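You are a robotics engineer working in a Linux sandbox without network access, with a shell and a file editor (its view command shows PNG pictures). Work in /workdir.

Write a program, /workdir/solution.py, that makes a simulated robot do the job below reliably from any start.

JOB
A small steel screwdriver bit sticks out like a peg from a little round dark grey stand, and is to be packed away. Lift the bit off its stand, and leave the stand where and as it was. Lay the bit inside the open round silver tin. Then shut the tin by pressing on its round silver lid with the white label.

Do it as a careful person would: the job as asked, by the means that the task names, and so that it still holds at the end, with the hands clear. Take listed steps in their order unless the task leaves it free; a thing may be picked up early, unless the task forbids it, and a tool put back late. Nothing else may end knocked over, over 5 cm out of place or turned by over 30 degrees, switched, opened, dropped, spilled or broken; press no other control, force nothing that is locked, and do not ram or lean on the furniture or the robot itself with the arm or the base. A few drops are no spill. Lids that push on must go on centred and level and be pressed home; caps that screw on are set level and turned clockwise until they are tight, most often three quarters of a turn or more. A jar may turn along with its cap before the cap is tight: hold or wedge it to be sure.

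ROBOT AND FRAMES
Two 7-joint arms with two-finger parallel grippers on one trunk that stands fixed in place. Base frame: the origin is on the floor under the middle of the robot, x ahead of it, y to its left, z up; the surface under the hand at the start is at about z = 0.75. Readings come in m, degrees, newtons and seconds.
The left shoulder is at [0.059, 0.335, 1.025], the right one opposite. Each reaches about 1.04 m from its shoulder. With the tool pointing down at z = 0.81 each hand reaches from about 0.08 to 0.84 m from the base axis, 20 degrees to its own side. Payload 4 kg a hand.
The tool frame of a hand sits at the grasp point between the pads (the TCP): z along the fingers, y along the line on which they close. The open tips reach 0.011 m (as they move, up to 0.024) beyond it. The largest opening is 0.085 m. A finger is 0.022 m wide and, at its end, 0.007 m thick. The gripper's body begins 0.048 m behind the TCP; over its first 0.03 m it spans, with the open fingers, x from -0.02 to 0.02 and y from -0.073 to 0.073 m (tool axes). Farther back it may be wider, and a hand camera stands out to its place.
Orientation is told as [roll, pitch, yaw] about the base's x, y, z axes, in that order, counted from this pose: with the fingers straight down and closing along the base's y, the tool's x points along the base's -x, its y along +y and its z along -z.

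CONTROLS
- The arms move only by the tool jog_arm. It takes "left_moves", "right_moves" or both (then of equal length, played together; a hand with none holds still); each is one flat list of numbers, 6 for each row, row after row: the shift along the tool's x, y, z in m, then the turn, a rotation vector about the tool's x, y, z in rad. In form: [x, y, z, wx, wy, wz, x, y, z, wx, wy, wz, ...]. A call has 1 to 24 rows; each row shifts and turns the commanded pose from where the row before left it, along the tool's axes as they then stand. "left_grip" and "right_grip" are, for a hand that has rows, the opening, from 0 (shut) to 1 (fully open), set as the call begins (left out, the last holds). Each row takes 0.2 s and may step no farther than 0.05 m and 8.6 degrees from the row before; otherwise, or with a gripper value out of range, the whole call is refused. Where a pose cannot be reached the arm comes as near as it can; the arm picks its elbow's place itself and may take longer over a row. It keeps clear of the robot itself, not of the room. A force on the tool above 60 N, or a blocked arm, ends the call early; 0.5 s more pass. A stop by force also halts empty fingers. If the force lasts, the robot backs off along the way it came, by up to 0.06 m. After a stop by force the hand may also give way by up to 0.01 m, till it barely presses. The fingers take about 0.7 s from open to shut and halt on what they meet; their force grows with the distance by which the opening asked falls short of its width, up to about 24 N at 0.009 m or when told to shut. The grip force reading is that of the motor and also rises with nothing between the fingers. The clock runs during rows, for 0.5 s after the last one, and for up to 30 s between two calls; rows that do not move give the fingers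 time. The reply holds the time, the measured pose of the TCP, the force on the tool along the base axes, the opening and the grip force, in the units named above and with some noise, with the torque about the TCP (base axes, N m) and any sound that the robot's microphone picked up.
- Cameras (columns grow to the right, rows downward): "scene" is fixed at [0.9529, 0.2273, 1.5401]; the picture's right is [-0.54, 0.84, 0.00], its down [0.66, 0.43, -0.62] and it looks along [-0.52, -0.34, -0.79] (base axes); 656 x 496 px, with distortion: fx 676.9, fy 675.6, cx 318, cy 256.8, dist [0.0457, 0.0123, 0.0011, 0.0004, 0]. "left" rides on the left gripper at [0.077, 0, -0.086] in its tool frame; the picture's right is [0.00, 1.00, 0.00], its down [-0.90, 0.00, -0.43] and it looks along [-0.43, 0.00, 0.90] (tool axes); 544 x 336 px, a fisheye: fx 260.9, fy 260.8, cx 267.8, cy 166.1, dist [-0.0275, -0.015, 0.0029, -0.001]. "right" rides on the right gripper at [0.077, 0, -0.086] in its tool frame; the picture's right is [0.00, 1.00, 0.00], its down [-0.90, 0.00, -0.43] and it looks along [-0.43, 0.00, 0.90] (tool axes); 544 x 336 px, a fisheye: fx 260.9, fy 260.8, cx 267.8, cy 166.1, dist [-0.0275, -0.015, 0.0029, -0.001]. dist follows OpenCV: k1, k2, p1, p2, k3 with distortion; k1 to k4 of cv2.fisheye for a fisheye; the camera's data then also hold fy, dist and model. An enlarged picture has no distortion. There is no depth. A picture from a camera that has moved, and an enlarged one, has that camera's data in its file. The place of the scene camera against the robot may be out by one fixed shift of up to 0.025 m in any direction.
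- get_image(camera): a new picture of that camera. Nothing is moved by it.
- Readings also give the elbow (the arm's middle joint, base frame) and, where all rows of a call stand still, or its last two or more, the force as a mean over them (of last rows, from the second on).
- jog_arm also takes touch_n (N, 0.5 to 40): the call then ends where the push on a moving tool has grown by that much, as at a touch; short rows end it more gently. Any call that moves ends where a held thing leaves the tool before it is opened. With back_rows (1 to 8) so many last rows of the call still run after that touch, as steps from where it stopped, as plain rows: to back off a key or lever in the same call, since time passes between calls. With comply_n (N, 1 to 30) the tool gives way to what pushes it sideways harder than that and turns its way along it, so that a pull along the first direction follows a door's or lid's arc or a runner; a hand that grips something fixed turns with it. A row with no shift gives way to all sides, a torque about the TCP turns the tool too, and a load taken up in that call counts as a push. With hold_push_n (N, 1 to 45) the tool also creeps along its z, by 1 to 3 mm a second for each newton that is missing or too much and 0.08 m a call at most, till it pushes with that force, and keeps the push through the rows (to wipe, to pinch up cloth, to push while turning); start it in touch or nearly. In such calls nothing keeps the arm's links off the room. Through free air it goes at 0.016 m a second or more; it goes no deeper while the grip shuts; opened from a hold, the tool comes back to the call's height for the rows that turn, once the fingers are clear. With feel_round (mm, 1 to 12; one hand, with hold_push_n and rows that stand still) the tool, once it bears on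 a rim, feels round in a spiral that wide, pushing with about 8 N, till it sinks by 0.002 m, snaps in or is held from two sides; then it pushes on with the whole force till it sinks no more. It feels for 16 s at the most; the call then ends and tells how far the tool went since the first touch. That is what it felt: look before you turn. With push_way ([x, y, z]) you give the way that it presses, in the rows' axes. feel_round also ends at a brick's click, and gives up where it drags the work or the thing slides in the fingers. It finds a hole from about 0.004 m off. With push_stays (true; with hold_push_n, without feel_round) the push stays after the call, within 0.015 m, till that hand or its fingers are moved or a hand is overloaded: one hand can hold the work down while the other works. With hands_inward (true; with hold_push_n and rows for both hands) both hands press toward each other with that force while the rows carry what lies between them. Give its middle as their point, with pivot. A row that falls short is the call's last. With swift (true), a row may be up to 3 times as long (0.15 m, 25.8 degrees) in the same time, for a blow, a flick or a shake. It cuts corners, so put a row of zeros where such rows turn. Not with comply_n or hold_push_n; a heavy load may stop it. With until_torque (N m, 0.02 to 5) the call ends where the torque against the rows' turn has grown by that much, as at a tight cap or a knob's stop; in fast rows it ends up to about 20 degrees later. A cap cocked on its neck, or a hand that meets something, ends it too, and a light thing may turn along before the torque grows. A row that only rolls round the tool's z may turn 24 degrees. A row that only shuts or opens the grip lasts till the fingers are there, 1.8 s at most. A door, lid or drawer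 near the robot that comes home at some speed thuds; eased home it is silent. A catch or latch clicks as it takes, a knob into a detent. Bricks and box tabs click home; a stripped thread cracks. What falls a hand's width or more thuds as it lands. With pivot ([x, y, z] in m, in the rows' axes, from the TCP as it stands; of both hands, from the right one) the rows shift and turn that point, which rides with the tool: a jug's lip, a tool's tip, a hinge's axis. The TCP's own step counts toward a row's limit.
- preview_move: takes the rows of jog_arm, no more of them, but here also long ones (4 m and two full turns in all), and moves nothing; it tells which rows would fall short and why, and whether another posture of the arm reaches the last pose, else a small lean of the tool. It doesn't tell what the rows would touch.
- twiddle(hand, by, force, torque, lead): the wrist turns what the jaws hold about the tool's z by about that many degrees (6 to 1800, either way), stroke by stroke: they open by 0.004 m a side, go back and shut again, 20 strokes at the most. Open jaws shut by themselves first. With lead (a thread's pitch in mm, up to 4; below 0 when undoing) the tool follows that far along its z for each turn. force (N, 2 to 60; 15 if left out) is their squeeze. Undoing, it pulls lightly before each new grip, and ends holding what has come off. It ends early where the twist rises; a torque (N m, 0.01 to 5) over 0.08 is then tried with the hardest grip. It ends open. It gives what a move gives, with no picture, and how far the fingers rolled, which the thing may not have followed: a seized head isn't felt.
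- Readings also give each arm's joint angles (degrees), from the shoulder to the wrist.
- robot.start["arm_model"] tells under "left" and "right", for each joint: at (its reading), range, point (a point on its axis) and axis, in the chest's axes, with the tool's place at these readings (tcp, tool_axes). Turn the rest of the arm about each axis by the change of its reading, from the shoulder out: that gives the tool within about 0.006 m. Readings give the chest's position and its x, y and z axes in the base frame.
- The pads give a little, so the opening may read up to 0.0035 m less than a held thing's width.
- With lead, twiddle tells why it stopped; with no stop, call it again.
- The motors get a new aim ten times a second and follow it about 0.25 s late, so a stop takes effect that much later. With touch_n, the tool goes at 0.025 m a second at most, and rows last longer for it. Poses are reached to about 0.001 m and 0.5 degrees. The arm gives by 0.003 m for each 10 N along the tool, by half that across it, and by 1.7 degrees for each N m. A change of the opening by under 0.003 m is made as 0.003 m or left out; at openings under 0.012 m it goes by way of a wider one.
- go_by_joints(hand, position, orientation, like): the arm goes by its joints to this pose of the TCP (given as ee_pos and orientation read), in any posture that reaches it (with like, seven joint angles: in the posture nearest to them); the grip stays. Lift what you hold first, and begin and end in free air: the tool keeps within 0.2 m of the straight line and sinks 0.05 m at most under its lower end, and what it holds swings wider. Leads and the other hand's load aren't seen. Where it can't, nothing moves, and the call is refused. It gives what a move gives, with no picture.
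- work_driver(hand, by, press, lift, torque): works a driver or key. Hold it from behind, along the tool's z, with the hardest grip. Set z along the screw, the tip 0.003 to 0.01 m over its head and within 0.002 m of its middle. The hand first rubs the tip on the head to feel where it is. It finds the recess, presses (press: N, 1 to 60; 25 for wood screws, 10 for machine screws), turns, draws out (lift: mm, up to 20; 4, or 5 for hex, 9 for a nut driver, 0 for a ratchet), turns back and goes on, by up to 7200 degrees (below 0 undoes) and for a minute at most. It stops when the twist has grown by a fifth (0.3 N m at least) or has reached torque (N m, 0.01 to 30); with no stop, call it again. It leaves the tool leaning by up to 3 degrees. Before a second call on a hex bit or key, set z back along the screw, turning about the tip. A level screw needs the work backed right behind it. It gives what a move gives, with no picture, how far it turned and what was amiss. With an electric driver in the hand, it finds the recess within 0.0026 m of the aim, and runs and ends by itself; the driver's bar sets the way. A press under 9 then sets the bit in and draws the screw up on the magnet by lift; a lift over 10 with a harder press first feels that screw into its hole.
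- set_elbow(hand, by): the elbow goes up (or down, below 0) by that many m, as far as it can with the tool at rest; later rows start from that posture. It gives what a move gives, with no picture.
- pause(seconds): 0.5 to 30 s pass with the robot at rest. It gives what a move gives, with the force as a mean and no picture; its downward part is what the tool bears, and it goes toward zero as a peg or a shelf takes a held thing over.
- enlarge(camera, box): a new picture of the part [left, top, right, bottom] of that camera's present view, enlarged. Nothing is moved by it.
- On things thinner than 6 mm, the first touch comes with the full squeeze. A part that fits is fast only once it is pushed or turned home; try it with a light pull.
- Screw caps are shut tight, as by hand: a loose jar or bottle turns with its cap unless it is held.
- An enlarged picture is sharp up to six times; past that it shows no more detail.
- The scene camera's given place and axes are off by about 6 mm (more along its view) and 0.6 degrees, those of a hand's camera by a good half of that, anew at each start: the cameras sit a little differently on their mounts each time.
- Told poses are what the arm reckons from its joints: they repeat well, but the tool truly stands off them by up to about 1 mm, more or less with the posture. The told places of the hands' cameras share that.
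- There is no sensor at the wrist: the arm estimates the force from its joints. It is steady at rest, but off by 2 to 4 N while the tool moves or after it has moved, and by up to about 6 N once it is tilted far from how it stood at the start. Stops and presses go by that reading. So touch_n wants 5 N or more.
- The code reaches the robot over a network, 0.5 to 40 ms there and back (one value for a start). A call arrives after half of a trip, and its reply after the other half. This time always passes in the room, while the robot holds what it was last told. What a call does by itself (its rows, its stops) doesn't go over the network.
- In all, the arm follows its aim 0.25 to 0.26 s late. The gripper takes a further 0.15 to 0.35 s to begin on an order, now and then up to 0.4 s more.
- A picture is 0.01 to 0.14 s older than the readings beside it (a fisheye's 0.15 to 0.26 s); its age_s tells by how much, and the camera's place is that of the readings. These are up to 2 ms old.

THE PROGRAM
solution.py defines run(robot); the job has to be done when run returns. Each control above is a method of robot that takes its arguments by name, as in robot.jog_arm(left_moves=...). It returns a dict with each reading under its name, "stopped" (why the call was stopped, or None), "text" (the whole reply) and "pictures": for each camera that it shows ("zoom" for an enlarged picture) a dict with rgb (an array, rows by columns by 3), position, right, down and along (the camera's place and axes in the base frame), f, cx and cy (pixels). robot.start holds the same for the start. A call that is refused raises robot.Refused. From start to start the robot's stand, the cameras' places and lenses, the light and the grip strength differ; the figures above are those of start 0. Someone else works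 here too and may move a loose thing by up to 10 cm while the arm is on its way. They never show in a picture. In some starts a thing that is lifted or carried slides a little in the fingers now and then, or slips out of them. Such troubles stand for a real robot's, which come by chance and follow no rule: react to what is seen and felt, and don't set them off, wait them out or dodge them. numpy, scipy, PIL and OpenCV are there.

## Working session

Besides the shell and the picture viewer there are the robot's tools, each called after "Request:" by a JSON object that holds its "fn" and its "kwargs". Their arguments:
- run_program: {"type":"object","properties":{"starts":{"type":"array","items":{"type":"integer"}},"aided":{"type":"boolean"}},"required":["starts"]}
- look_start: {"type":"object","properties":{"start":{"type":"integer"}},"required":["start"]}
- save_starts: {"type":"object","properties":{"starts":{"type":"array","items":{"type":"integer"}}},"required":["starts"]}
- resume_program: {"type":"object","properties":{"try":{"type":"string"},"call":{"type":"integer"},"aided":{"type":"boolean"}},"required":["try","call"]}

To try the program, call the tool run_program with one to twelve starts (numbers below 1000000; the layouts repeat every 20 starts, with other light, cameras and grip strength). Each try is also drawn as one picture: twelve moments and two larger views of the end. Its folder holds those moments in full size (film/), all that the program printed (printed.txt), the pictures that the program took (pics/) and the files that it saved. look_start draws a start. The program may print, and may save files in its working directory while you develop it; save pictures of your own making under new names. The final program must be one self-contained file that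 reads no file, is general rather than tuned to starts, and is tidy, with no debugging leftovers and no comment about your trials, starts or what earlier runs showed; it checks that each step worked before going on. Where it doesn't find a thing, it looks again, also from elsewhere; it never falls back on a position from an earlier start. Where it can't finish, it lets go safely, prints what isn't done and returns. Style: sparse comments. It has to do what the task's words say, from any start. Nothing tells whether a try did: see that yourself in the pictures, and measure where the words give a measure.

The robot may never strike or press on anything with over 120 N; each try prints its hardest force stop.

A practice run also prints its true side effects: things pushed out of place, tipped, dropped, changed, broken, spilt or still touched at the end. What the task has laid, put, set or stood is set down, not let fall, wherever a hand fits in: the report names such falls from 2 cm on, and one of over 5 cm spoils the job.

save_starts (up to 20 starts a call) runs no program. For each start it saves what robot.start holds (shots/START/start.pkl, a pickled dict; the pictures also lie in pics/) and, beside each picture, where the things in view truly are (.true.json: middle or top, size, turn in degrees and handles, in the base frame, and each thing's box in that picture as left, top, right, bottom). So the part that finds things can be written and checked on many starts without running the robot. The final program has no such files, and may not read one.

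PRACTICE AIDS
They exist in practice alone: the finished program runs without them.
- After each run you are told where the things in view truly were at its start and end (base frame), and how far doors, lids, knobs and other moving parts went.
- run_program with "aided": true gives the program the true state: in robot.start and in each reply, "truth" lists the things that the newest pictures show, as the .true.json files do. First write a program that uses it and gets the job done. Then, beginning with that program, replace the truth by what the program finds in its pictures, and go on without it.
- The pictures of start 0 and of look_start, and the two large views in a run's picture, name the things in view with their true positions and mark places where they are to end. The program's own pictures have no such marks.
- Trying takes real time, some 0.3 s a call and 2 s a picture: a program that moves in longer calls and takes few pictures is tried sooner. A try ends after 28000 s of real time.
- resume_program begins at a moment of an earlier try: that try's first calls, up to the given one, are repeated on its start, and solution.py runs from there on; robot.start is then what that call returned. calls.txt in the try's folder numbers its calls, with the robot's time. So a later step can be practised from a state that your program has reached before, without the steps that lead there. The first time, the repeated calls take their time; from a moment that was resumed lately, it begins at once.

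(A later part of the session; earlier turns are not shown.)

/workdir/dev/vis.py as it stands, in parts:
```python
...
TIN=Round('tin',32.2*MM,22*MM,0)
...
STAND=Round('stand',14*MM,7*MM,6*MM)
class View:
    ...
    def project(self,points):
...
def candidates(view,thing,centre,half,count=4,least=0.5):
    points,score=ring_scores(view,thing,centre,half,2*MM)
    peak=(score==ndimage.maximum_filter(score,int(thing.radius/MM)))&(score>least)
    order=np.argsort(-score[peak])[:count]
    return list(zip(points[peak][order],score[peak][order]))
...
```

```bash
cd /workdir; cat dev/collect1.py
```

```text
import numpy as np, cv2, pickle
from scipy.spatial.transform import Rotation as Rot
def fprint(*a):
    with open('say.txt','a') as f:print(*a,file=f)
R0=np.diag([-1.,1,-1])
def pose(az,tilt=0,roll=0):
    return Rot.from_euler('ZYZ',[az,-tilt,roll],degrees=True).as_matrix()@R0
class B:
    def __init__(s,robot):
        s.r=robot; s.last=robot.start; s.truth={}
        s.note(robot.start); s.cmd={h:s.at(h) for h in ('left','right')}
    def note(s,r):
        if 'left_ee_pos' in r: s.last=r
        tr=r.get('truth')
        if tr:
            for t in (tr['things'] if isinstance(tr,dict) else tr): s.truth[t['name']]=t
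        return r
    def at(s,h):
        return np.array(s.last[h+'_ee_pos']),Rot.from_euler('xyz',s.last[h+'_orientation'],degrees=True).as_matrix()@R0
    def rows(s,h,p,R,step=0.04,turn=8):
        p0,Ra=s.cmd[h]; R=Ra if R is None else R
        w=Rot.from_matrix(Ra.T@R).as_rotvec()
        n=int(max(1,np.ceil(np.linalg.norm(p-p0)/step),np.ceil(np.degrees(np.linalg.norm(w))/turn)))
        out=[]
        for i in range(n):
            Ri=Ra@Rot.from_rotvec(w*i/n).as_matrix()
            out.append(np.r_[Ri.T@(p-p0)/n,w/n])
        return out
    def go(s,h,p,R=None,grip=None,step=0.04,turn=8,show=False,**kw):
        p=np.array(p,float)
        rows=s.rows(h,p,R,step,turn)
        for i in range(0,len(rows),24):
            a={h+'_moves':[float(v) for v in np.ravel(rows[i:i+24])]}
            if grip is not None:a[h+'_grip']=grip
            r=s.note(s.r.jog_arm(**a,**kw))
            if r['stopped']:break
        s.cmd[h]=s.at(h) if r['stopped'] else (p,s.cmd[h][1] if R is None else R)
        s.say(h,r,'go %s'%p.round(4))
        if show: print(r['text'])
        return r
    def joints(s,h,p,R,like):
        o=Rot.from_matrix(R@R0).as_euler('xyz',degrees=True)
        r=s.note(s.r.go_by_joints(hand=h,position=[float(v) for v in p],orientation=[float(v) for v in o],like=like))
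        s.cmd[h]=(np.array(p),R); s.say(h,r,'joints %s %s'%(np.round(p,4),o.round(1)))
    def say(s,h,r,tag=''):
        heard=[l for l in r['text'].split('\n') if l.startswith('heard')]
        if heard or r['stopped']:print(tag,h,r['clock'],r[h+'_force'],r[h+'_finger_gap'],heard,r['stopped'])
        fprint(tag,h,r['clock'],r[h+'_ee_pos'],r[h+'_orientation'],'F',r[h+'_force'],'gap',r[h+'_finger_gap'],r[h+'_grasp_force'],'q',r[h+'_joint angles'],r['stopped'],list(r.get('pictures',{})),[l for l in r['text'].split('\n') if not l.startswith(('left','right','chest','clock','stopped'))])
    def grip(s,h,g,n=1):
        r=s.note(s.r.jog_arm(**{h+'_moves':[0.]*6*n,h+'_grip':g})); s.say(h,r,'grip'); return r
    def img(s,c):
        return s.note(s.r.get_image(camera=c))['pictures'][c]
    def zoom(s,c,pic,P,half):
        u=project(pic,np.array(P))[0]
        H,W=pic['rgb'].shape[:2]
        hy=half*H/W
        u=np.clip(u,[half,hy],[W-half,H-hy])
        r=s.note(s.r.enlarge(camera=c,box=[int(u[0]-half),int(u[1]-hy),int(u[0]+half),int(u[1]+hy)]))
        return r['pictures']['zoom']
def project(pic,P):
    d=np.atleast_2d(P)-pic['position']
    c=np.stack([d@pic['right'],d@pic['down'],d@pic['along']],-1)
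    x,y=c[...,0]/c[...,2],c[...,1]/c[...,2]
    k=pic.get('dist')
    if k is not None and pic.get('model')=='fisheye':
        r=np.hypot(c[...,0],c[...,1])+1e-12;t=np.arctan2(r,c[...,2])
        s=t*(1+k[0]*t**2+k[1]*t**4+k[2]*t**6+k[3]*t**8)/r
        x,y=c[...,0]*s,c[...,1]*s
    elif k is not None:
        r2=x*x+y*y;s=1+k[0]*r2+k[1]*r2**2+k[4]*r2**3
        x,y=x*s+2*k[2]*x*y+k[3]*(r2+2*x*x),y*s+k[2]*(r2+2*y*y)+2*k[3]*x*y
    return np.stack([pic['f']*x+pic['cx'],pic.get('fy',pic['f'])*y+pic['cy']],-1)
def tip(g):
    return 0.011+np.sqrt(0.0571**2-(0.0375-(0.085-g)/2)**2)-0.0435
def fine(b,h,p,R,**kw):
    b.go(h,p,R,**kw)
    for i in range(2):
        if np.linalg.norm(b.at(h)[0]-p)<0.0004:break
        b.go(h,p,R)
def tr(b,*names):
    for n in names:
        t=b.truth[n];fprint('   TRUE',n,t['centre'],t['yaw'],t['tilt'],t['foot_top_z'])

def corner(P,R,g):
    return np.array(P)-0.011*np.sign(-R[2,0])*R[:,0]-R[:,2]*tip(g)
SH={'left':np.array([.059,.335]),'right':np.array([.059,-.335])}
def radial(h,P):
    d=np.array(P[:2])-SH[h];return np.degrees(np.arctan2(d[1],d[0]))
def u(a):return np.array([np.cos(np.radians(a)),np.sin(np.radians(a)),0])
LOG=[]
def run(robot):
    try: job(robot)
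    finally: pickle.dump(LOG,open('log.pkl','wb'))
def job(robot):
    b=B(robot)
    C=lambda n:np.array(b.truth[n]['centre'])
    names=['bit stand','cross bit','spares tin','tin lid']
    seen={n:C(n) for n in names if n in b.truth}
    def snap(h,tag,name=None,rad=None,full=True):
        b.note(robot.pause(seconds=0.5))
        p=b.img(h);z=None
        if name:
            P=C(name)+[0,0,0.011 if name=='spares tin' else 0]
            half=int(np.clip(260*rad/np.linalg.norm(P-p['position']),45,165))
            uu=np.clip(project(p,P)[0],[half,half],[544-half,336-half])
            z=b.note(robot.enlarge(camera=h,box=[int(uu[0]-half),int(uu[1]-half),int(uu[0]+half),int(uu[1]+half)]))['pictures']['zoom']
        LOG.append(dict(tag=tag,h=h,pic=p,zoom=z,at=b.at(h),gap=b.last[h+'_finger_gap'],truth={n:dict(b.truth[n]) for n in names if n in b.truth}))
        for n in names:
            if n in b.truth:
                if n in seen and np.linalg.norm(seen[n]-C(n))>0.004:(fprint if (n,tag) in [('cross bit',t) for t in ('stand3','lay0','lay1','laid')]+[('tin lid',t) for t in ('put0','put1','put2')] else print)('   MOVED',tag,n,seen[n],C(n),b.truth[n]['tilt'],b.truth[n]['yaw'])
                seen[n]=C(n)
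    def aim(h,P,R,dist,off=0):
        d=R@Rot.from_euler('y',off,degrees=True).apply([-0.43,0,0.903])
        return np.array(P)-d*dist-R@[0.077,0,-0.086]
    def calib(h):
        a=radial(h,C('spares tin'));sg=1 if h=='right' else -1
        like=[20,60,-25,60,20,45,0]
        for i,(az,tilt,roll,dist,off) in enumerate([(a,25,180,0.18,0),(a,25,180,0.16,20),(a,25,-90*sg,0.18,0),(a-25*sg,25,-10*sg,0.21,0),(a,50,180,0.19,0)]):
            R=pose(az,tilt,roll);T=C('spares tin')+[0,0,0.011]
            P=aim(h,T,R,dist,off)
            if i==0:b.joints(h,P+[0,0,0.08],R,like)
            if i==4:
                Rm=pose(a,35,-90*sg);b.go(h,aim(h,T,Rm,0.2),Rm)
            b.go(h,P,R)
            snap(h,'cal%d'%i,'spares tin',0.045)
            if i==0:
                z=b.note(robot.enlarge(camera=h,box=[140,170,400,300]))['pictures']['zoom'];LOG.append(dict(tag='fing',h=h,zoom=z,at=b.at(h),gap=b.last[h+'_finger_gap']))
    S=C('bit stand')
    if b.at('left')[0][1]<0.25: b.go('left',[0.45,0.3,1.0],None)
    calib('right')
    al=radial('left',S)-14;Rl=pose(al,63,180);Rr=pose(al+97,40,180)
    PR=corner([S[0],S[1],0.774],Rr,0.004)
    b.go('right',PR-0.05*Rr[:,2]+[0,0,0.04],Rr)
    snap('right','standR','bit stand',0.025)
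    b.go('right',PR-0.12*Rr[:,2]+[0,0,0.06],Rr)
    calib('left')
    h='left'
    for k in range(3):
        S=C('bit stand');al=radial('left',S)-14;Rl=pose(al,63,180);Rr=pose(al+97,40,180)
        PL=corner([S[0],S[1],0.752],Rl,0.028);PR=corner([S[0],S[1],0.774],Rr,0.004)
        b.go(h,PL-0.04*Rl[:,2]+[0,0,0.04],Rl,grip=0.045/0.085)
        snap(h,'stand0','bit stand',0.025)
        if np.linalg.norm(C('bit stand')-S)>0.003:continue
        b.go(h,PL+[0,0,0.006],Rl,step=0.01)
        snap(h,'stand1','bit stand',0.025)
        if np.linalg.norm(C('bit stand')-S)<0.003:break
        b.go(h,PL+[0,0,0.05],Rl,step=0.01)
    b.go(h,PL,Rl,step=0.002)
    b.grip(h,0)
    snap(h,'stand2','bit stand',0.025)
    h='right'
    b.go(h,PR+[0,0,0.04]-0.02*Rr[:,2],Rr,grip=0.013/0.085)
    b.go(h,PR+[0,0,0.015],Rr,step=0.01)
    snap(h,'bit0','bit stand',0.025)
    b.go(h,PR,Rr,step=0.003)
    b.grip(h,0)
    b.go(h,PR+[0,0,0.005],Rr,step=0.001)
    b.go(h,PR+[0,0,0.018],Rr,step=0.002)
    b.grip('left',0.045/0.085,4)
    b.go('left',PL-0.06*Rl[:,2]+[0,0,0.01],Rl,step=0.01)
    snap('left','stand3','bit stand',0.025)
    b.go('left',PL-0.22*Rl[:,2]+[0,0.08,0.04],Rl)
    at=lambda P,R:np.array(P)-R@[-0.011,0,tip(0.004)]
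    T=C('spares tin');a=radial(h,T)-22
    E=np.r_[S[:2],0.795];M=np.r_[T[:2],0.795]+0.009*u(a)
    R1=pose(a+20,28,-90);R2=pose(a,25,0)
    b.go(h,at((E+M)/2,R1),R1,step=0.02)
    b.go(h,at(M-0.04*u(a),R2),R2,step=0.02)
    snap(h,'lay0','spares tin',0.045)
    T=C('spares tin');M=np.r_[T[:2],0.795]+0.009*u(a)
    b.go(h,at(M,R2),R2,step=0.02)
    snap(h,'lay1','spares tin',0.045)
    M[2]=0.766;b.go(h,at(M,R2),R2,step=0.005)
    M[2]=0.7595;b.go(h,at(M,R2),R2,step=0.001)
    b.grip(h,0.013/0.085,4)
    M[2]=0.80;b.go(h,at(M,R2),R2,step=0.01)
    R=pose(a+20,25,-90);b.go(h,aim(h,T,R,0.18),R,grip=1)
    snap(h,'laid','spares tin',0.045);tr(b,'cross bit','spares tin','bit stand')
    b.go(h,[0.5,-0.3,0.95],R)
    h='left'
    R=pose(-75,25,180)
    for k in range(3):
        L=C('tin lid');G=corner(np.r_[L[:2],0.7515]-0.0015*u(-75),R,0.067)
        b.go(h,G+[0,0,0.08],R,grip=1)
        snap(h,'lid0','tin lid',0.045)
        if np.linalg.norm(C('tin lid')-L)>0.003:continue
        b.go(h,G+[0,0,0.02],R,step=0.02)
        snap(h,'lid1','tin lid',0.045)
        if np.linalg.norm(C('tin lid')-L)<0.003:break
    b.go(h,G,R,step=0.004)
    b.grip(h,0.058/0.085)
    snap(h,'lid2','tin lid',0.045)
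    b.go(h,G+[0,0,0.03],R,step=0.006)
    T=C('spares tin');a=radial(h,T)-25;R=pose(a,25,180)
    P=corner(np.r_[T[:2],0.7515+0.03]-0.0015*u(a),R,0.067)
    b.go(h,P-0.075*u(a),R,step=0.015)
    snap(h,'put0','spares tin',0.045)
    T=C('spares tin');P=corner(np.r_[T[:2],0.7515+0.026]-0.0015*u(a),R,0.067)
    b.go(h,P,R,step=0.015)
    snap(h,'put1','tin lid',0.045);tr(b,'tin lid','spares tin')
    P[:2]=b.at(h)[0][:2]+(C('spares tin')-C('tin lid'))[:2]
    b.go(h,P-[0,0,0.012],R,step=0.001)
    snap(h,'put2','tin lid',0.045);tr(b,'tin lid','spares tin')
    b.grip(h,1,3)
    b.go(h,P+[0,0,0.04],R)
    snap(h,'put3','tin lid',0.045);tr(b,'tin lid','spares tin')
    b.grip(h,0.15,4)
    T=C('spares tin');Q=corner(np.r_[T[:2],0.775],R,0.012)
    b.go(h,Q+[0,0,0.006],R)
    for d in (0.004,0.008,0.012,0.016,0.02,0.025,0.03):
        r=b.go(h,Q-[0,0,d],R,step=0.002)
        if 'snap' in r['text']:break
    b.go(h,Q+[0,0,0.01],R,step=0.005)
    b.go(h,Q+[0,0,0.06],R,grip=1)
    snap(h,'shut','tin lid',0.045);tr(b,'tin lid','spares tin')
```

```bash
cd /workdir; cat solution.py | tail -70; cat dev/kin.py; cat dev/t_cal.py dev/t_coarse.py; cat dev/dump.py
```

```text
        s.say(h,r,'go %s'%p.round(4))
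        if show: print(r['text'])
        return r
    def joints(s,h,p,R,like):
        o=Rot.from_matrix(R@R0).as_euler('xyz',degrees=True)
        r=s.note(s.r.go_by_joints(hand=h,position=[float(v) for v in p],orientation=[float(v) for v in o],like=like))
        s.cmd[h]=(np.array(p),R); s.say(h,r,'joints %s %s'%(np.round(p,4),o.round(1)))
    def say(s,h,r,tag=''):
        heard=[l for l in r['text'].split('\n') if l.startswith('heard')]
        if heard or r['stopped']:print(tag,h,r['clock'],r[h+'_force'],r[h+'_finger_gap'],heard,r['stopped'])
        fprint(tag,h,r['clock'],r[h+'_ee_pos'],r[h+'_orientation'],'F',r[h+'_force'],'gap',r[h+'_finger_gap'],r[h+'_grasp_force'],'q',r[h+'_joint angles'],r['stopped'],list(r.get('pictures',{})),[l for l in r['text'].split('\n') if not l.startswith(('left','right','chest','clock','stopped'))])
    def grip(s,h,g,n=1):
        r=s.note(s.r.jog_arm(**{h+'_moves':[0.]*6*n,h+'_grip':g})); s.say(h,r,'grip'); return r
    def img(s,c):
        return s.note(s.r.get_image(camera=c))['pictures'][c]
    def zoom(s,c,pic,P,half):
        u=project(pic,np.array(P))[0]
        H,W=pic['rgb'].shape[:2]
        hy=half*H/W
        u=np.clip(u,[half,hy],[W-half,H-hy])
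        r=s.note(s.r.enlarge(camera=c,box=[int(u[0]-half),int(u[1]-hy),int(u[0]+half),int(u[1]+hy)]))
        return r['pictures']['zoom']
def project(pic,P):
    d=np.atleast_2d(P)-pic['position']
    c=np.stack([d@pic['right'],d@pic['down'],d@pic['along']],-1)
    x,y=c[...,0]/c[...,2],c[...,1]/c[...,2]
    k=pic.get('dist')
    if k is not None and pic.get('model')=='fisheye':
        r=np.hypot(c[...,0],c[...,1])+1e-12;t=np.arctan2(r,c[...,2])
        s=t*(1+k[0]*t**2+k[1]*t**4+k[2]*t**6+k[3]*t**8)/r
        x,y=c[...,0]*s,c[...,1]*s
    elif k is not None:
        r2=x*x+y*y;s=1+k[0]*r2+k[1]*r2**2+k[4]*r2**3
        x,y=x*s+2*k[2]*x*y+k[3]*(r2+2*x*x),y*s+k[2]*(r2+2*y*y)+2*k[3]*x*y
    return np.stack([pic['f']*x+pic['cx'],pic.get('fy',pic['f'])*y+pic['cy']],-1)
def tip(g):
    return 0.011+np.sqrt(0.0571**2-(0.0375-(0.085-g)/2)**2)-0.0435
def fine(b,h,p,R,**kw):
    b.go(h,p,R,**kw)
    for i in range(2):
        if np.linalg.norm(b.at(h)[0]-p)<0.0004:break
        b.go(h,p,R)
def tr(b,*names):
    for n in names:
        t=b.truth[n];fprint('   TRUE',n,t['centre'],t['yaw'],t['tilt'],t['foot_top_z'])

def corner(P,R,g):
    return np.array(P)-0.011*np.sign(-R[2,0])*R[:,0]-R[:,2]*tip(g)
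SH={'left':np.array([.059,.335]),'right':np.array([.059,-.335])}
def radial(h,P):
    d=np.array(P[:2])-SH[h];return np.degrees(np.arctan2(d[1],d[0]))
def u(a):return np.array([np.cos(np.radians(a)),np.sin(np.radians(a)),0])
LOG=[]
def run(robot):
    try: job(robot)
    finally: pickle.dump(LOG,open('log.pkl','wb'))
def job(robot):
    b=B(robot);h='left'
    C=lambda n:np.array(b.truth[n]['centre'])
    L=C('tin lid')
    b.joints(h,L+[0,0,0.15],pose(-75,25,180),[20,60,-25,60,20,45,0])
    for az,tilt,off,z,g in [(-75,25,1.5,0.7515,58),(-75,25,4,0.7505,58),(-75,12,6,0.7505,58),(-75,0,11,0.7508,58),(-75,12,6,0.7515,58),(-68,12,6,0.7505,58),(-82,12,6,0.7505,58),(-82,25,4,0.7505,58),(-68,25,4,0.7505,58),(-75,12,6,0.7505,0)]:
        R=pose(az,tilt,180);L=C('tin lid')
        P=np.r_[L[:2],z]-off*0.001*u(az);G=P-0.011*(-R[:,0])-R[:,2]*tip(0.068)
        b.go(h,G+[0,0,0.02],R,grip=1)
        b.go(h,G,R,step=0.004);p0=b.at(h)[0];f0=np.array(b.last['left_force'])
        b.grip(h,g/85);p1=b.at(h)[0];f1=np.array(b.last['left_force']);gap=b.last['left_finger_gap']
        b.go(h,G+[0,0,0.015],R,step=0.004);b.img(h);p,Rr=b.at(h);t=b.truth['tin lid']
        print(az,tilt,off,z,g,'dz0 %.1f rise %.1f dF %.1f gap %.1f %.1f'%((p0[2]-G[2])*1e3,(p1-p0)[2]*1e3,(f1-f0)[2],gap*1e3,b.last['left_finger_gap']*1e3),'lid dz %.1f'%((t['centre'][2]-0.754-(p[2]-p1[2]))*1e3),t['tilt'],t['foot_top_z'])
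        b.go(h,G+[0,0,0.001],R,step=0.004);b.grip(h,1);b.go(h,G+[0,0,0.02],R);b.img(h)
import pickle,numpy as np
from scipy.spatial.transform import Rotation as Rot
from scipy.optimize import least_squares
D=pickle.load(open('/workdir/shots/0/start.pkl','rb'))
R0=np.diag([-1.,1,-1])
def fk(h,q):
    m=D['arm_model'][h]
    R=np.eye(3);t=np.zeros(3);pts=[]
    for i in range(7):
        a=np.array(m['axis'][i]);a/=np.linalg.norm(a);p=np.array(m['point'][i])
        pts.append(R@p+t+[0,0,1.025])
        r=Rot.from_rotvec(a*np.radians(q[i]-m['at'][i])).as_matrix()
        t=t+R@(p-r@p);R=R@r
    return R@np.array(m['tcp'])+t+[0,0,1.025],R@np.array(m['tool_axes']).T,pts
def ik(h,p,R,q0=None):
    m=D['arm_model'][h]
    q0=np.array(m['at']) if q0 is None else q0
    lo,hi=np.array(m['range']).T
    def f(q):
        P,Q,_=fk(h,q)
        return np.r_[P-p,0.2*Rot.from_matrix(Q@R.T).as_rotvec(),1e-6*(q-q0)]
    s=least_squares(f,np.clip(q0,lo+1e-3,hi-1e-3),bounds=(lo,hi))
    return s.x,np.linalg.norm(s.fun[:6])
def pose(az,tilt,roll):
    return Rot.from_euler('z',az,degrees=True).as_matrix()@Rot.from_euler('y',-tilt,degrees=True).as_matrix()@Rot.from_euler('z',roll,degrees=True).as_matrix()@R0
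if __name__=='__main__':
    np.set_printoptions(precision=3,suppress=True,linewidth=150)
    for P in [(0.875,-0.15,0.78),(0.875,-0.15,0.85),(0.95,-0.1,0.78),(0.775,-0.15,0.78),(0.68,0.02,0.77),(0.68,0.02,0.87),(0.64,0.13,0.77),(0.64,0.13,0.87)]:
        for h in ['right','left']:
            sy=-.335 if h=='right' else .335
            az=np.degrees(np.arctan2(P[1]-sy,P[0]-.059))
            for tilt in [0,10,20,30,45,60]:
                q,e=ik(h,np.array(P),pose(az,tilt,0))
                if e<1e-3:
                    print(P,h,round(az),tilt,q.round(0));break
            else: print(P,h,'no')
    for h in ['right','left']:
      for P in [(0.68,0.02,0.8),(0.58,0.02,0.8)]:
        q=None
        for yaw in list(range(0,-181,-30))+list(range(0,181,30)):
            if yaw==0:q=None
            q,e=ik(h,np.array(P),pose(yaw,0,0),q);print(h,P,yaw,q.round(0),round(e,4))
import sys;sys.path.insert(0,'dev')
from vis import *
import pickle,glob,time
np.set_printoptions(precision=2,suppress=True,linewidth=200)
M={}
for run in sorted(glob.glob('runs/010_*')+glob.glob('runs/009_*')):
    L=pickle.load(open(run+'/log.pkl','rb'))
    for h in('right','left'):
        fits=[];t0=time.time()
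        for e in L:
            if e['h']==h and e['tag'].startswith('cal'):
                T=np.r_[e['truth']['spares tin']['centre'][:2],0.772]
                fits.append(fit_round(View(e['zoom']),TIN,T))
        m,c,dr,rms=calibrate(fits,TIN)
        M[run,h]=m
        print(run[-7:],h[0],'share',np.array([f.share for f in fits]),'t',m[:3]/MM,'r',np.degrees(m[3:]),'tin',(c-T)/MM,'dr %.2f rms %.3f'%(dr,rms),'%.1fs'%(time.time()-t0))
pickle.dump(M,open('/tmp/mounts.pkl','wb'))
import sys;sys.path.insert(0,'dev')
from vis import *
import pickle,glob,time,json
np.set_printoptions(precision=0,suppress=True,linewidth=220)
lay={0:(0.775,-0.15),1:(0.875,-0.15),2:(0.825,-0.1)}
for s in range(20):
    st=pickle.load(open('shots/%d/start.pkl'%s,'rb'))
    S=np.array(lay[s%20%3] if 0 else (0,0))
    tj=json.load(open(glob.glob('shots/%d/pics/*scene*.true.json'%s)[0]))
    tj=tj['things'] if isinstance(tj,dict) else tj
    T={t['name']:np.array(t.get('centre',t.get('middle')))[:2] for t in tj}
    v=View(st['pictures']['scene']);o=[];t0=time.time()
    for th,name in((TIN,'spares tin'),(LID,'tin lid'),(STAND,'bit stand')):
        c=candidates(v,th,np.array([0.65,0,0.75+th.height]),0.5,3,0.3)
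        def nm(p):
            k=min(T,key=lambda n:np.linalg.norm(T[n]-p[:2]));d=np.linalg.norm(T[k]-p[:2])
            return ('%s%d'%(k.split()[-1],d*1000)) if d<0.06 else str(p[:2]*100)
        o.append(' '.join('%s:%.2f'%(nm(p),sc) for p,sc in c))
    print(s,' | '.join(o),'%.1f'%(time.time()-t0))
import pickle,sys,cv2,numpy as np
run=sys.argv[1];key=sys.argv[2];out=sys.argv[3];cols=int(sys.argv[4]);W=int(sys.argv[5]);tags=sys.argv[6:]
ims=[]
for r in run.split(','):
  for e in pickle.load(open('runs/%s/log.pkl'%r,'rb')):
    if tags and e['tag'] not in tags:continue
    p=e.get(key)
    if p is None:continue
    im=cv2.resize(np.ascontiguousarray(p['rgb'][...,::-1]),(W,int(W*p['rgb'].shape[0]/p['rgb'].shape[1])),interpolation=cv2.INTER_AREA)
    cv2.putText(im,r[-7:]+' '+e['tag']+e['h'][0],(3,14),0,0.45,(0,255,0),1);ims.append(im)
H=max(i.shape[0] for i in ims)
rows=-(-len(ims)//cols);M=np.zeros((rows*H,cols*W,3),np.uint8)
for k,i in enumerate(ims):M[k//cols*H:k//cols*H+i.shape[0],k%cols*W:k%cols*W+W]=i
cv2.imwrite(out,M);print(M.shape)
```

View /workdir/start0/pics/000_scene.png

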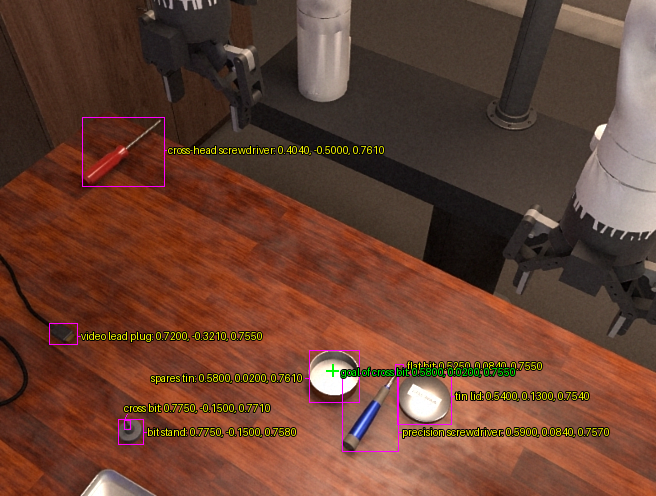

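```bash
cd /workdir; cut -c1-330 runs/010_start21/say.txt; ls runs/010_start21; cat shots/0/pics/000_scene.true.json | head -c 3000
```

```text
go [0.45 0.3  1.  ] left 1.1 [0.4489, 0.3, 1.0001] [-0.2, 0.0, 0.1] F [0.7, 0.3, 0.2] gap 0.0851 0.1 q [-11.4, 15.2, -19.7, 98.7, 5.3, 67.0, 170.2] None [] []
joints [0.6522 0.0041 0.9215] [  -0.    25.  -150.2] right 9.6 [0.652, 0.0045, 0.9214] [0.3, 24.9, -150.1] F [-1.6, -0.1, 0.2] gap 0.0851 0.0 q [19.5, 41.6, -18.0, 76.8, 19.8, 39.2, -13.5] None [] []
go [0.6522 0.0041 0.8415] right 10.5 [0.6524, 0.0043, 0.8419] [0.0, 25.1, -150.3] F [-1.5, 1.9, 0.2] gap 0.0851 0.2 q [21.1, 47.2, -14.5, 82.0, 21.9, 28.0, -16.2] None [] []
go [ 0.6045 -0.0232  0.8123] right 12.5 [0.6042, -0.0228, 0.813] [-0.1, 25.2, -150.3] F [-0.1, 2.3, 0.7] gap 0.0851 0.0 q [22.7, 43.9, -10.2, 95.8, 23.4, 16.6, -19.9] None [] []
go [0.6517 0.0043 0.8414] right 16.6 [0.651, 0.0041, 0.8415] [25.2, 0.0, -60.0] F [0.6, 1.1, -0.2] gap 0.0851 0.1 q [10.4, 51.4, -35.2, 81.9, 49.7, 34.8, 54.5] None [] []
go [0.6243 0.0177 0.8604] right 19.8 [0.6239, 0.0176, 0.8606] [4.6, -24.5, -6.0] F [1.0, 0.5, -1.6] gap 0.0851 0.0 q [16.5, 51.4, -40.3, 80.4, 62.9, 50.7, 96.0] None [] []
go [0.6284 0.0009 0.8495] right 23.0 [0.628, 0.0008, 0.8508] [35.1, 0.2, -60.2] F [0.1, 2.3, -0.9] gap 0.0851 0.2 q [18.9, 42.6, -17.7, 98.1, 65.6, 11.9, 29.8] None [] []
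go [ 0.6257 -0.011   0.8306] right 25.9 [0.6254, -0.0111, 0.8304] [-0.2, 50.0, -150.4] F [-0.2, 3.2, -0.1] gap 0.0851 0.0 q [35.9, 45.2, 9.9, 113.9, 10.8, -29.3, -14.4] None [] []
go [ 0.8508 -0.1812  0.8782] right 29.5 [0.85, -0.1802, 0.8782] [0.0, 40.1, -127.6] F [0.4, 0.9, 0.6] gap 0.0851 0.1 q [-18.3, 75.3, -67.6, 46.0, 40.2, 50.9, 38.3] None [] []
go [ 0.8233 -0.2168  0.9518] right 31.7 [0.8225, -0.2168, 0.9517] [0.2, 40.1, -127.7] F [1.0, 0.8, -2.0] gap 0.0851 0.1 q [-24.2, 68.5, -70.6, 50.7, 38.8, 55.5, 36.7] None [] []
joints [0.6515 0.0345 0.9215] [  0.   25.  153.1] left 41.5 [0.6514, 0.0343, 0.9215] [0.1, 24.8, 153.1] F [-0.3, 1.2, -0.7] gap 0.0851 0.1 q [17.6, 39.0, -15.0, 81.2, 15.9, 36.7, -11.1] None [] []
go [0.6515 0.0345 0.8415] left 42.6 [0.6518, 0.0346, 0.842] [0.1, 25.1, 153.1] F [1.6, -1.2, 0.2] gap 0.0851 0.0 q [19.5, 44.8, -11.4, 86.5, 18.0, 25.0, -13.6] None [] []
go [0.6025 0.0593 0.8123] left 44.7 [0.6025, 0.0595, 0.8128] [0.1, 25.3, 153.1] F [0.3, -2.1, -0.7] gap 0.0851 0.1 q [21.3, 42.0, -7.5, 99.9, 19.2, 13.7, -16.6] None [] []
go [0.651  0.0343 0.8414] left 48.7 [0.6512, 0.0347, 0.8416] [-24.8, -0.1, 63.2] F [-0.9, -1.0, 0.1] gap 0.0851 0.1 q [8.0, 48.9, -32.6, 85.8, 47.8, 32.3, 54.1] None [] []
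go [0.6243 0.0195 0.8604] left 51.9 [0.6241, 0.0189, 0.8608] [-4.5, -24.4, 9.1] F [0.8, 1.9, -1.4] gap 0.0851 0.1 q [14.1, 48.9, -38.3, 84.5, 61.9, 48.5, 94.0] None [] []
go [0.6275 0.0365 0.8495] left 55.1 [0.6276, 0.0366, 0.8499] [-35.0, 0.2, 63.0] F [-0.3, -0.5, -0.8] gap 0.0851 0.2 q [19.6, 40.2, -11.5, 102.0, 65.1, 7.4, 28.1] None [] []
go [0.6242 0.0483 0.8306] left 58.1 [0.6239, 0.0486, 0.8305] [-0.1, 50.0, 153.2] F [-2.1, -1.0, 0.3] gap 0.0851 0.0 q [32.9, 44.1, 9.3, 117.5, 8.7, -31.7, -12.0] None [] []
go [ 0.8381 -0.1135  0.8308] left 61.2 [0.8374, -0.1143, 0.8304] [0.1, 62.7, 135.3] F [-4.5, -1.9, -1.0] gap 0.0451 0.1 q [13.1, 71.9, -24.3, 60.2, 55.9, -10.4, -24.0] None [] []
go [ 0.8634 -0.1385  0.7786] left 64.2 [0.8629, -0.1383, 0.7783] [0.0, 62.8, 135.2] F [-2.4, -2.2, 0.0] gap 0.0451 0.0 q [11.9, 84.6, -39.9, 46.2, 71.7, -2.1, -24.4] None [] []
go [ 0.8634 -0.1385  0.7726] left 66.7 [0.8633, -0.1389, 0.7727] [0.0, 62.8, 135.2] F [-1.8, 0.0, 0.5] gap 0.0451 0.0 q [11.9, 85.3, -40.1, 45.6, 72.0, -2.2, -24.1] None [] []
grip left 68.5 [0.8634, -0.1389, 0.7728] [0.0, 62.8, 135.2] F [-1.8, -0.2, 0.4] gap 0.0272 22.2 q [11.9, 85.3, -40.1, 45.6, 71.9, -2.2, -24.1] None [] []
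go [ 0.8626 -0.166   0.8552] right 70.8 [0.8628, -0.1657, 0.8553] [-0.1, 39.9, -127.8] F [1.9, 2.3, 0.6] gap 0.0131 0.1 q [-15.2, 77.8, -66.3, 41.6, 39.7, 50.7, 39.7] None [] []
go [ 0.8705 -0.1558  0.8149] right 72.4 [0.8706, -0.1559, 0.8159] [0.0, 40.0, -127.8] F [0.1, 1.5, 0.4] gap 0.0131 0.0 q [-13.5, 81.8, -66.8, 39.5, 41.8, 48.8, 40.5] None [] []
go [ 0.8705 -0.1558  0.7999] right 75.2 [0.8706, -0.1556, 0.8004] [-0.1, 39.9, -127.8] F [0.7, 0.9, 1.9] gap 0.0131 0.0 q [-13.5, 83.0, -66.4, 39.6, 41.8, 47.7, 41.1] None [] []
grip right 76.5 [0.8707, -0.1556, 0.8003] [-0.1, 39.9, -127.8] F [0.6, 0.8, 1.8] gap 0.0029 17.1 q [-13.5, 83.0, -66.4, 39.6, 41.8, 47.7, 41.1] None [] []
go [ 0.8705 -0.1558  0.8049] right 78.2 [0.8708, -0.1555, 0.8053] [-0.1, 39.9, -127.8] F [0.5, 1.4, -0.1] gap 0.0029 17.0 q [-13.4, 82.6, -66.4, 39.5, 41.6, 48.0, 41.0] None [] []
go [ 0.8705 -0.1558  0.8179] right 80.2 [0.8705, -0.1557, 0.8182] [-0.1, 39.9, -127.8] F [0.8, 3.1, -1.0] gap 0.0029 16.9 q [-13.4, 81.5, -66.4, 39.3, 41.2, 49.0, 40.7] None [] ['heard: pop']
grip left 81.9 [0.8634, -0.139, 0.7729] [0.0, 62.8, 135.2] F [-0.6, -0.4, 0.3] gap 0.0451 0.0 q [12.0, 85.3, -40.2, 45.6, 71.9, -2.1, -24.1] None [] []
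go [ 0.8254 -0.1009  0.8099] left 83.8 [0.8255, -0.1011, 0.8109] [-0.1, 62.9, 135.2] F [-1.3, -2.7, -0.8] gap 0.0451 0.1 q [13.8, 71.3, -19.3, 64.7, 48.5, -16.2, -19.4] None [] []
   MOVED stand3 cross bit [ 0.875 -0.151  0.772] [ 0.875 -0.151  0.789] 0 -91.0
go [0.7242 0.0794 0.9125] left 86.7 [0.7241, 0.0786, 0.9134] [-0.1, 62.8, 135.2] F [-1.8, -3.3, -1.0] gap 0.0451 0.1 q [-5.8, 47.9, -19.7, 100.8, 54.9, -29.5, -18.8] None [] []
go [ 0.7666 -0.06    0.8167] right 89.1 [0.7665, -0.0602, 0.8174] [28.1, 0.1, -62.5] F [0.6, 1.8, 0.5] gap 0.0029 16.6 q [-2.6, 67.4, -54.1, 65.9, 66.7, 44.8, 60.6] None [] []
go [0.6291 0.0131 0.8126] right 91.7 [0.6288, 0.013, 0.8126] [-0.3, -25.1, 7.6] F [0.6, 1.0, 0.4] gap 0.0029 16.9 q [9.9, 61.2, -53.5, 82.6, 80.5, 55.7, 99.5] None [] []
   MOVED lay0 cross bit [ 0.875 -0.151  0.789] [0.652 0.016 0.795] 65 68.0
go [0.6688 0.0185 0.8126] right 93.8 [0.6686, 0.0188, 0.8122] [-0.2, -25.2, 8.0] F [-1.0, -0.1, -1.2] gap 0.0029 16.9 q [10.5, 64.3, -53.5, 74.0, 78.2, 56.5, 107.5] None [] []
   MOVED lay1 cross bit [0.652 0.016 0.795] [0.692 0.022 0.794] 65 68.0
go [0.6688 0.0185 0.7836] right 96.6 [0.6689, 0.0196, 0.7833] [-0.1, -25.1, 8.0] F [0.4, 0.7, 2.2] gap 0.0029 16.9 q [11.1, 66.3, -51.4, 74.5, 80.2, 54.0, 105.4] None [] []
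go [0.6688 0.0185 0.7771] right 98.6 [0.669, 0.0196, 0.7785] [-0.2, -25.2, 8.1] F [-0.9, 1.2, 2.9] gap 0.0029 16.9 q [10.9, 67.2, -52.3, 74.6, 81.6, 54.5, 104.7] None [] []
grip right 100.3 [0.6695, 0.0178, 0.7785] [-0.2, -25.1, 8.0] F [-1.2, 0.7, 3.5] gap 0.0128 0.1 q [10.7, 67.2, -52.3, 74.6, 81.6, 54.4, 104.8] None [] []
go [0.6688 0.0185 0.8176] right 101.8 [0.6691, 0.0187, 0.8177] [-0.1, -25.2, 8.0] F [-0.3, -0.1, -1.8] gap 0.0128 0.1 q [10.3, 63.9, -53.9, 73.8, 77.9, 56.9, 108.1] None [] []
go [0.6512 0.0053 0.8304] right 104.3 [0.6518, 0.0057, 0.831] [25.2, 0.2, -62.2] F [1.3, 1.3, -0.9] gap 0.0851 0.1 q [3.8, 58.8, -52.0, 81.6, 69.9, 44.7, 40.8] None [] []
   MOVED laid cross bit [0.692 0.022 0.794] [0.69  0.021 0.754] 90 -172.0
   TRUE cross bit [0.69, 0.021, 0.754] -172.0 90 [0.752, 0.756]
   TRUE spares tin [0.68, 0.02, 0.761] -90.0 0 [0.75, 0.772]
   TRUE bit stand [0.875, -0.151, 0.758] -90.0 0 [0.75, 0.766]
go [ 0.5  -0.3   0.95] right 108.1 [0.4996, -0.3007, 0.9498] [25.2, 0.1, -62.0] F [0.6, 3.0, 0.3] gap 0.0851 0.0 q [-61.0, 38.3, -83.5, 117.4, 51.9, 40.8, 70.1] None [] []
go [0.6403 0.1288 0.8515] left 110.8 [0.6406, 0.1283, 0.8525] [0.0, 24.8, 104.8] F [-1.0, -0.7, -0.2] gap 0.0851 0.1 q [12.6, 45.4, 8.3, 81.2, 141.5, -50.6, -87.7] None [] []
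go [0.6403 0.1288 0.7915] left 113.2 [0.641, 0.1286, 0.7923] [0.0, 24.8, 104.9] F [0.3, -1.6, -1.1] gap 0.0851 0.0 q [10.9, 50.7, 5.5, 83.1, 139.0, -43.9, -83.1] None [] []
go [0.6403 0.1288 0.7715] left 116.1 [0.6414, 0.1286, 0.7727] [0.0, 24.8, 104.9] F [-0.4, -1.0, -0.9] gap 0.0851 0.0 q [10.6, 52.7, 4.9, 83.4, 137.9, -42.0, -81.3] None [] []
grip left 117.5 [0.6413, 0.1287, 0.7726] [0.0, 24.8, 104.9] F [-0.6, -0.7, -0.9] gap 0.0688 21.0 q [10.6, 52.7, 4.9, 83.4, 137.9, -42.0, -81.3] None [] []
go [0.6403 0.1288 0.8015] left 120.3 [0.6406, 0.1283, 0.8026] [0.0, 24.8, 104.8] F [-0.3, -0.8, -3.3] gap 0.0688 20.9 q [11.6, 49.8, 6.7, 83.0, 138.8, -45.2, -83.4] None [] []
go [0.6345 0.078  0.8015] left 121.7 [0.6348, 0.0782, 0.8022] [0.0, 24.9, 127.9] F [0.9, -1.4, -1.6] gap 0.0688 21.5 q [23.6, 46.6, 11.4, 91.5, 131.4, -30.2, -104.9] None [] []
   MOVED put0 tin lid [0.641 0.13  0.754] [0.634 0.079 0.783] 0 -67.0
go [0.6808 0.019  0.7975] left 124.7 [0.6804, 0.0193, 0.7972] [-0.1, 24.9, 127.9] F [-0.6, -2.4, -1.1] gap 0.0688 21.2 q [30.2, 53.7, 17.5, 76.8, 133.6, -37.1, -115.6] None [] []
   MOVED put1 tin lid [0.634 0.079 0.783] [0.68  0.02  0.779] 0 -67.0
   TRUE tin lid [0.68, 0.02, 0.779] -67.0 0 [0.775, 0.783]
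   TRUE spares tin [0.68, 0.02, 0.761] -90.0 0 [0.75, 0.772]
go [0.6804 0.0193 0.7855] left 128.9 [0.681, 0.0189, 0.7894] [-0.1, 24.9, 127.8] F [-0.4, 0.2, 4.1] gap 0.0688 21.1 q [30.0, 54.4, 17.1, 76.9, 132.9, -36.3, -114.8] None [] []
   MOVED put2 tin lid [0.68  0.02  0.779] [0.68  0.02  0.771] 0 -67.0
   TRUE tin lid [0.68, 0.02, 0.771] -67.0 0 [0.767, 0.775]
   TRUE spares tin [0.68, 0.02, 0.761] -90.0 0 [0.75, 0.772]
grip left 132.1 [0.6809, 0.0191, 0.7895] [-0.1, 24.8, 127.9] F [0.7, 0.1, -0.7] gap 0.0851 0.2 q [30.1, 54.4, 17.2, 76.8, 132.9, -36.5, -114.9] None [] []
go [0.6804 0.0193 0.8375] left 133.1 [0.6801, 0.0189, 0.8382] [0.0, 24.8, 127.9] F [-0.4, -0.8, -2.2] gap 0.0851 0.0 q [32.0, 50.5, 20.9, 75.5, 135.0, -42.1, -118.6] None [] []
   TRUE tin lid [0.68, 0.02, 0.771] -67.0 0 [0.767, 0.775]
   TRUE spares tin [0.68, 0.02, 0.761] -90.0 0 [0.75, 0.772]
grip left 136.5 [0.6805, 0.0189, 0.8384] [-0.1, 24.8, 127.9] F [-0.2, -1.0, -1.8] gap 0.0125 0.1 q [31.9, 50.5, 20.9, 75.5, 135.0, -42.1, -118.5] None [] []
go [0.6797 0.0203 0.8079] left 137.2 [0.68, 0.0201, 0.8096] [-0.1, 24.9, 127.9] F [0.1, -2.0, -0.4] gap 0.0125 0.0 q [31.1, 52.7, 19.4, 76.8, 132.8, -38.8, -115.6] None [] []
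go [0.6797 0.0203 0.7979] left 138.9 [0.6799, 0.0201, 0.8007] [-0.1, 25.0, 128.0] F [-1.5, -0.2, 2.2] gap 0.0125 0.0 q [30.3, 53.3, 17.7, 77.1, 133.4, -37.3, -115.6] None [] []
go [0.6797 0.0203 0.7939] left 140.1 [0.6805, 0.0201, 0.8004] [-0.1, 25.2, 127.9] F [-2.8, 0.2, 6.9] gap 0.0125 0.1 q [30.1, 53.3, 17.5, 77.1, 133.2, -37.1, -115.2] None [] []
go [0.6797 0.0203 0.7899] left 141.2 [0.6808, 0.02, 0.7994] [-0.1, 25.2, 127.9] F [-4.0, 1.0, 10.1] gap 0.0128 0.1 q [30.1, 53.4, 17.5, 77.1, 133.0, -37.0, -115.0] None [] ['heard: snap']
go [0.6797 0.0203 0.8119] left 142.7 [0.6795, 0.0198, 0.8131] [-0.1, 24.9, 127.8] F [1.9, -0.7, -2.0] gap 0.0125 0.1 q [31.0, 52.3, 19.0, 76.7, 133.8, -38.9, -116.4] None [] []
go [0.6797 0.0203 0.8619] left 144.2 [0.68, 0.02, 0.8636] [-0.2, 25.1, 127.9] F [-0.9, -0.8, -1.1] gap 0.0851 0.1 q [32.6, 48.5, 22.4, 75.0, 135.8, -44.5, -119.8] None [] []
   TRUE tin lid [0.681, 0.02, 0.77] -67.0 0 [0.766, 0.774]
   TRUE spares tin [0.681, 0.02, 0.761] -90.0 0 [0.75, 0.772]
calls.txt
film
film.png
log.pkl
pics
printed.txt
say.txt
solution.py
{"time_s": 0.0, "things": [{"name": "bit stand", "centre": [0.775, -0.15, 0.758], "size": [0.028, 0.028, 0.016], "yaw": -90.0, "tilt": 0, "foot_top_z": [0.75, 0.766], "box": [118, 419, 143, 444]}, {"name": "cross bit", "centre": [0.775, -0.15, 0.771], "size": [0.004, 0.005, 0.026], "yaw": -90.0, "tilt": 0, "foot_top_z": [0.758, 0.784], "box": [124, 420, 130, 429]}, {"name": "spares tin", "centre": [0.58, 0.02, 0.761], "size": [0.064, 0.064, 0.022], "yaw": -90.0, "tilt": 0, "foot_top_z": [0.75, 0.772], "box": [309, 350, 359, 402]}, {"name": "tin lid", "centre": [0.54, 0.13, 0.754], "size": [0.069, 0.067, 0.008], "yaw": -90.0, "tilt": 0, "foot_top_z": [0.75, 0.758], "box": [397, 374, 451, 424]}, {"name": "flat bit",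 "centre": [0.525, 0.084, 0.755], "size": [0.004, 0.005, 0.026], "yaw": 83.0, "tilt": 92, "foot_top_z": [0.752, 0.758], "box": [395, 364, 403, 374]}, {"name": "lens cap", "centre": [0.733, 0.267, 0.822], "size": [0.09, 0.09, 0.008], "yaw": -78.0, "tilt": 90, "foot_top_z": [0.777, 0.867]}, {"name": "precision screwdriver", "centre": [0.59, 0.084, 0.757], "size": [0.019, 0.019, 0.12], "yaw": 83.0, "tilt": 92, "foot_top_z": [0.743, 0.771], "box": [342, 373, 398, 451]}, {"name": "focus ring", "centre": [0.742, 0.269, 0.822], "handles": [[0.743, 0.269, 0.822]], "moves": "turns", "axis": [-0.98, -0.22, 0.0], "pivot": [0.749, 0.27, 0.822], "now": 20.0, "shut_open": [0.0, 120.0]}, {"name": "tilt foot", "centre": [0.776, 0.344, 0.857], "size": [0.018, 0.018, 0.018], "yaw": -78.0, "tilt": 0, "foot_top_z": [0.848, 0.866]}, {"name": "video lead plug", "centre": [0.72, -0.321, 0.755], "size": [0.019, 0.01, 0.031], "yaw": 0.0, "tilt": 90, "foot_top_z": [0.75, 0.759], "box": [49, 323, 77, 344]}, {"name": "cross-head screwdriver", "centre": [0.404, -0.5, 0.761], "size": [0.025, 0.022, 0.188], "yaw": -90.0, "tilt": 90, "foot_top_z": [0.75, 0.772], "box": [82, 117, 164, 186]}, {"name": "projector", "centre": [0.867, 0.38, 0.81], "size": [0.32, 0.281, 0.12], "yaw": -78.0, "tilt": 0, "foot_top_z": [0.75, 0.87]}]}
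```

```bash
cd /workdir; cp solution.py dev/lidgrasp_exp.py; cat dev/vis.py > solution.py; cat >> solution.py <<'EOF'

import pickle
def run(robot):
    wide=View(robot.start['pictures']['scene']);out=[]
    for thing,count in((TIN,3),(STAND,6)):
        for p,sc in candidates(wide,thing,np.array([0.65,0,0.75+thing.height]),0.5,count,0.3):
            half=54
            u=np.clip(wide.project(p),half,np.array(wide.rgb.shape[1::-1])-half)
            z=robot.enlarge(camera='scene',box=[int(v) for v in np.r_[u-half,u+half]])['pictures']['zoom']
            out.append(dict(thing=thing.name,p=p,sc=sc,zoom=z,tag=thing.name,h='s'))
    pickle.dump(out,open('log.pkl','wb'));pickle.dump(robot.start['truth'],open('truth.pkl','wb'))
EOF
python - <<'EOF'
import pickle
D=pickle.load(open('/workdir/shots/0/start.pkl','rb'))
print(D['arm_model']['left']['range'],D['arm_model']['right']['range'])
print({k:(v if k!='rgb' else v.shape) for k,v in D['pictures']['left'].items()})
print([k for k in D])
EOF
```

```text
[[-175.0, 175.0], [-126.0, 126.0], [-175.0, 175.0], [2.0, 145.0], [-175.0, 175.0], [-117.0, 117.0], [-175.0, 175.0]] [[-175.0, 175.0], [-126.0, 126.0], [-175.0, 175.0], [2.0, 145.0], [-175.0, 175.0], [-117.0, 117.0], [-175.0, 175.0]]
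{'position': array([0.4144, 0.2313, 1.0726]), 'right': array([1.e-04, 1.e+00, 2.e-04]), 'down': array([ 9.029e-01, -2.000e-04,  4.297e-01]), 'along': array([ 4.297e-01,  2.000e-04, -9.029e-01]), 'f': 260.9, 'cx': 267.8, 'cy': 166.1, 'fy': 260.8, 'dist': array([-0.0275, -0.015 ,  0.0029, -0.001 ]), 'model': 'fisheye', 'age_s': 0.225, 'rgb': (336, 544, 3)}
['stopped', 'text', 'clock', 'left_ee_pos', 'left_orientation', 'left_force', 'left_ft_torque', 'left_finger_gap', 'left_grasp_force', 'left_joint angles', 'left_elbow', 'right_ee_pos', 'right_orientation', 'right_force', 'right_ft_torque', 'right_finger_gap', 'right_grasp_force', 'right_joint angles', 'right_elbow', 'chest position', 'chest axes', 'pictures', 'arm_model']
```

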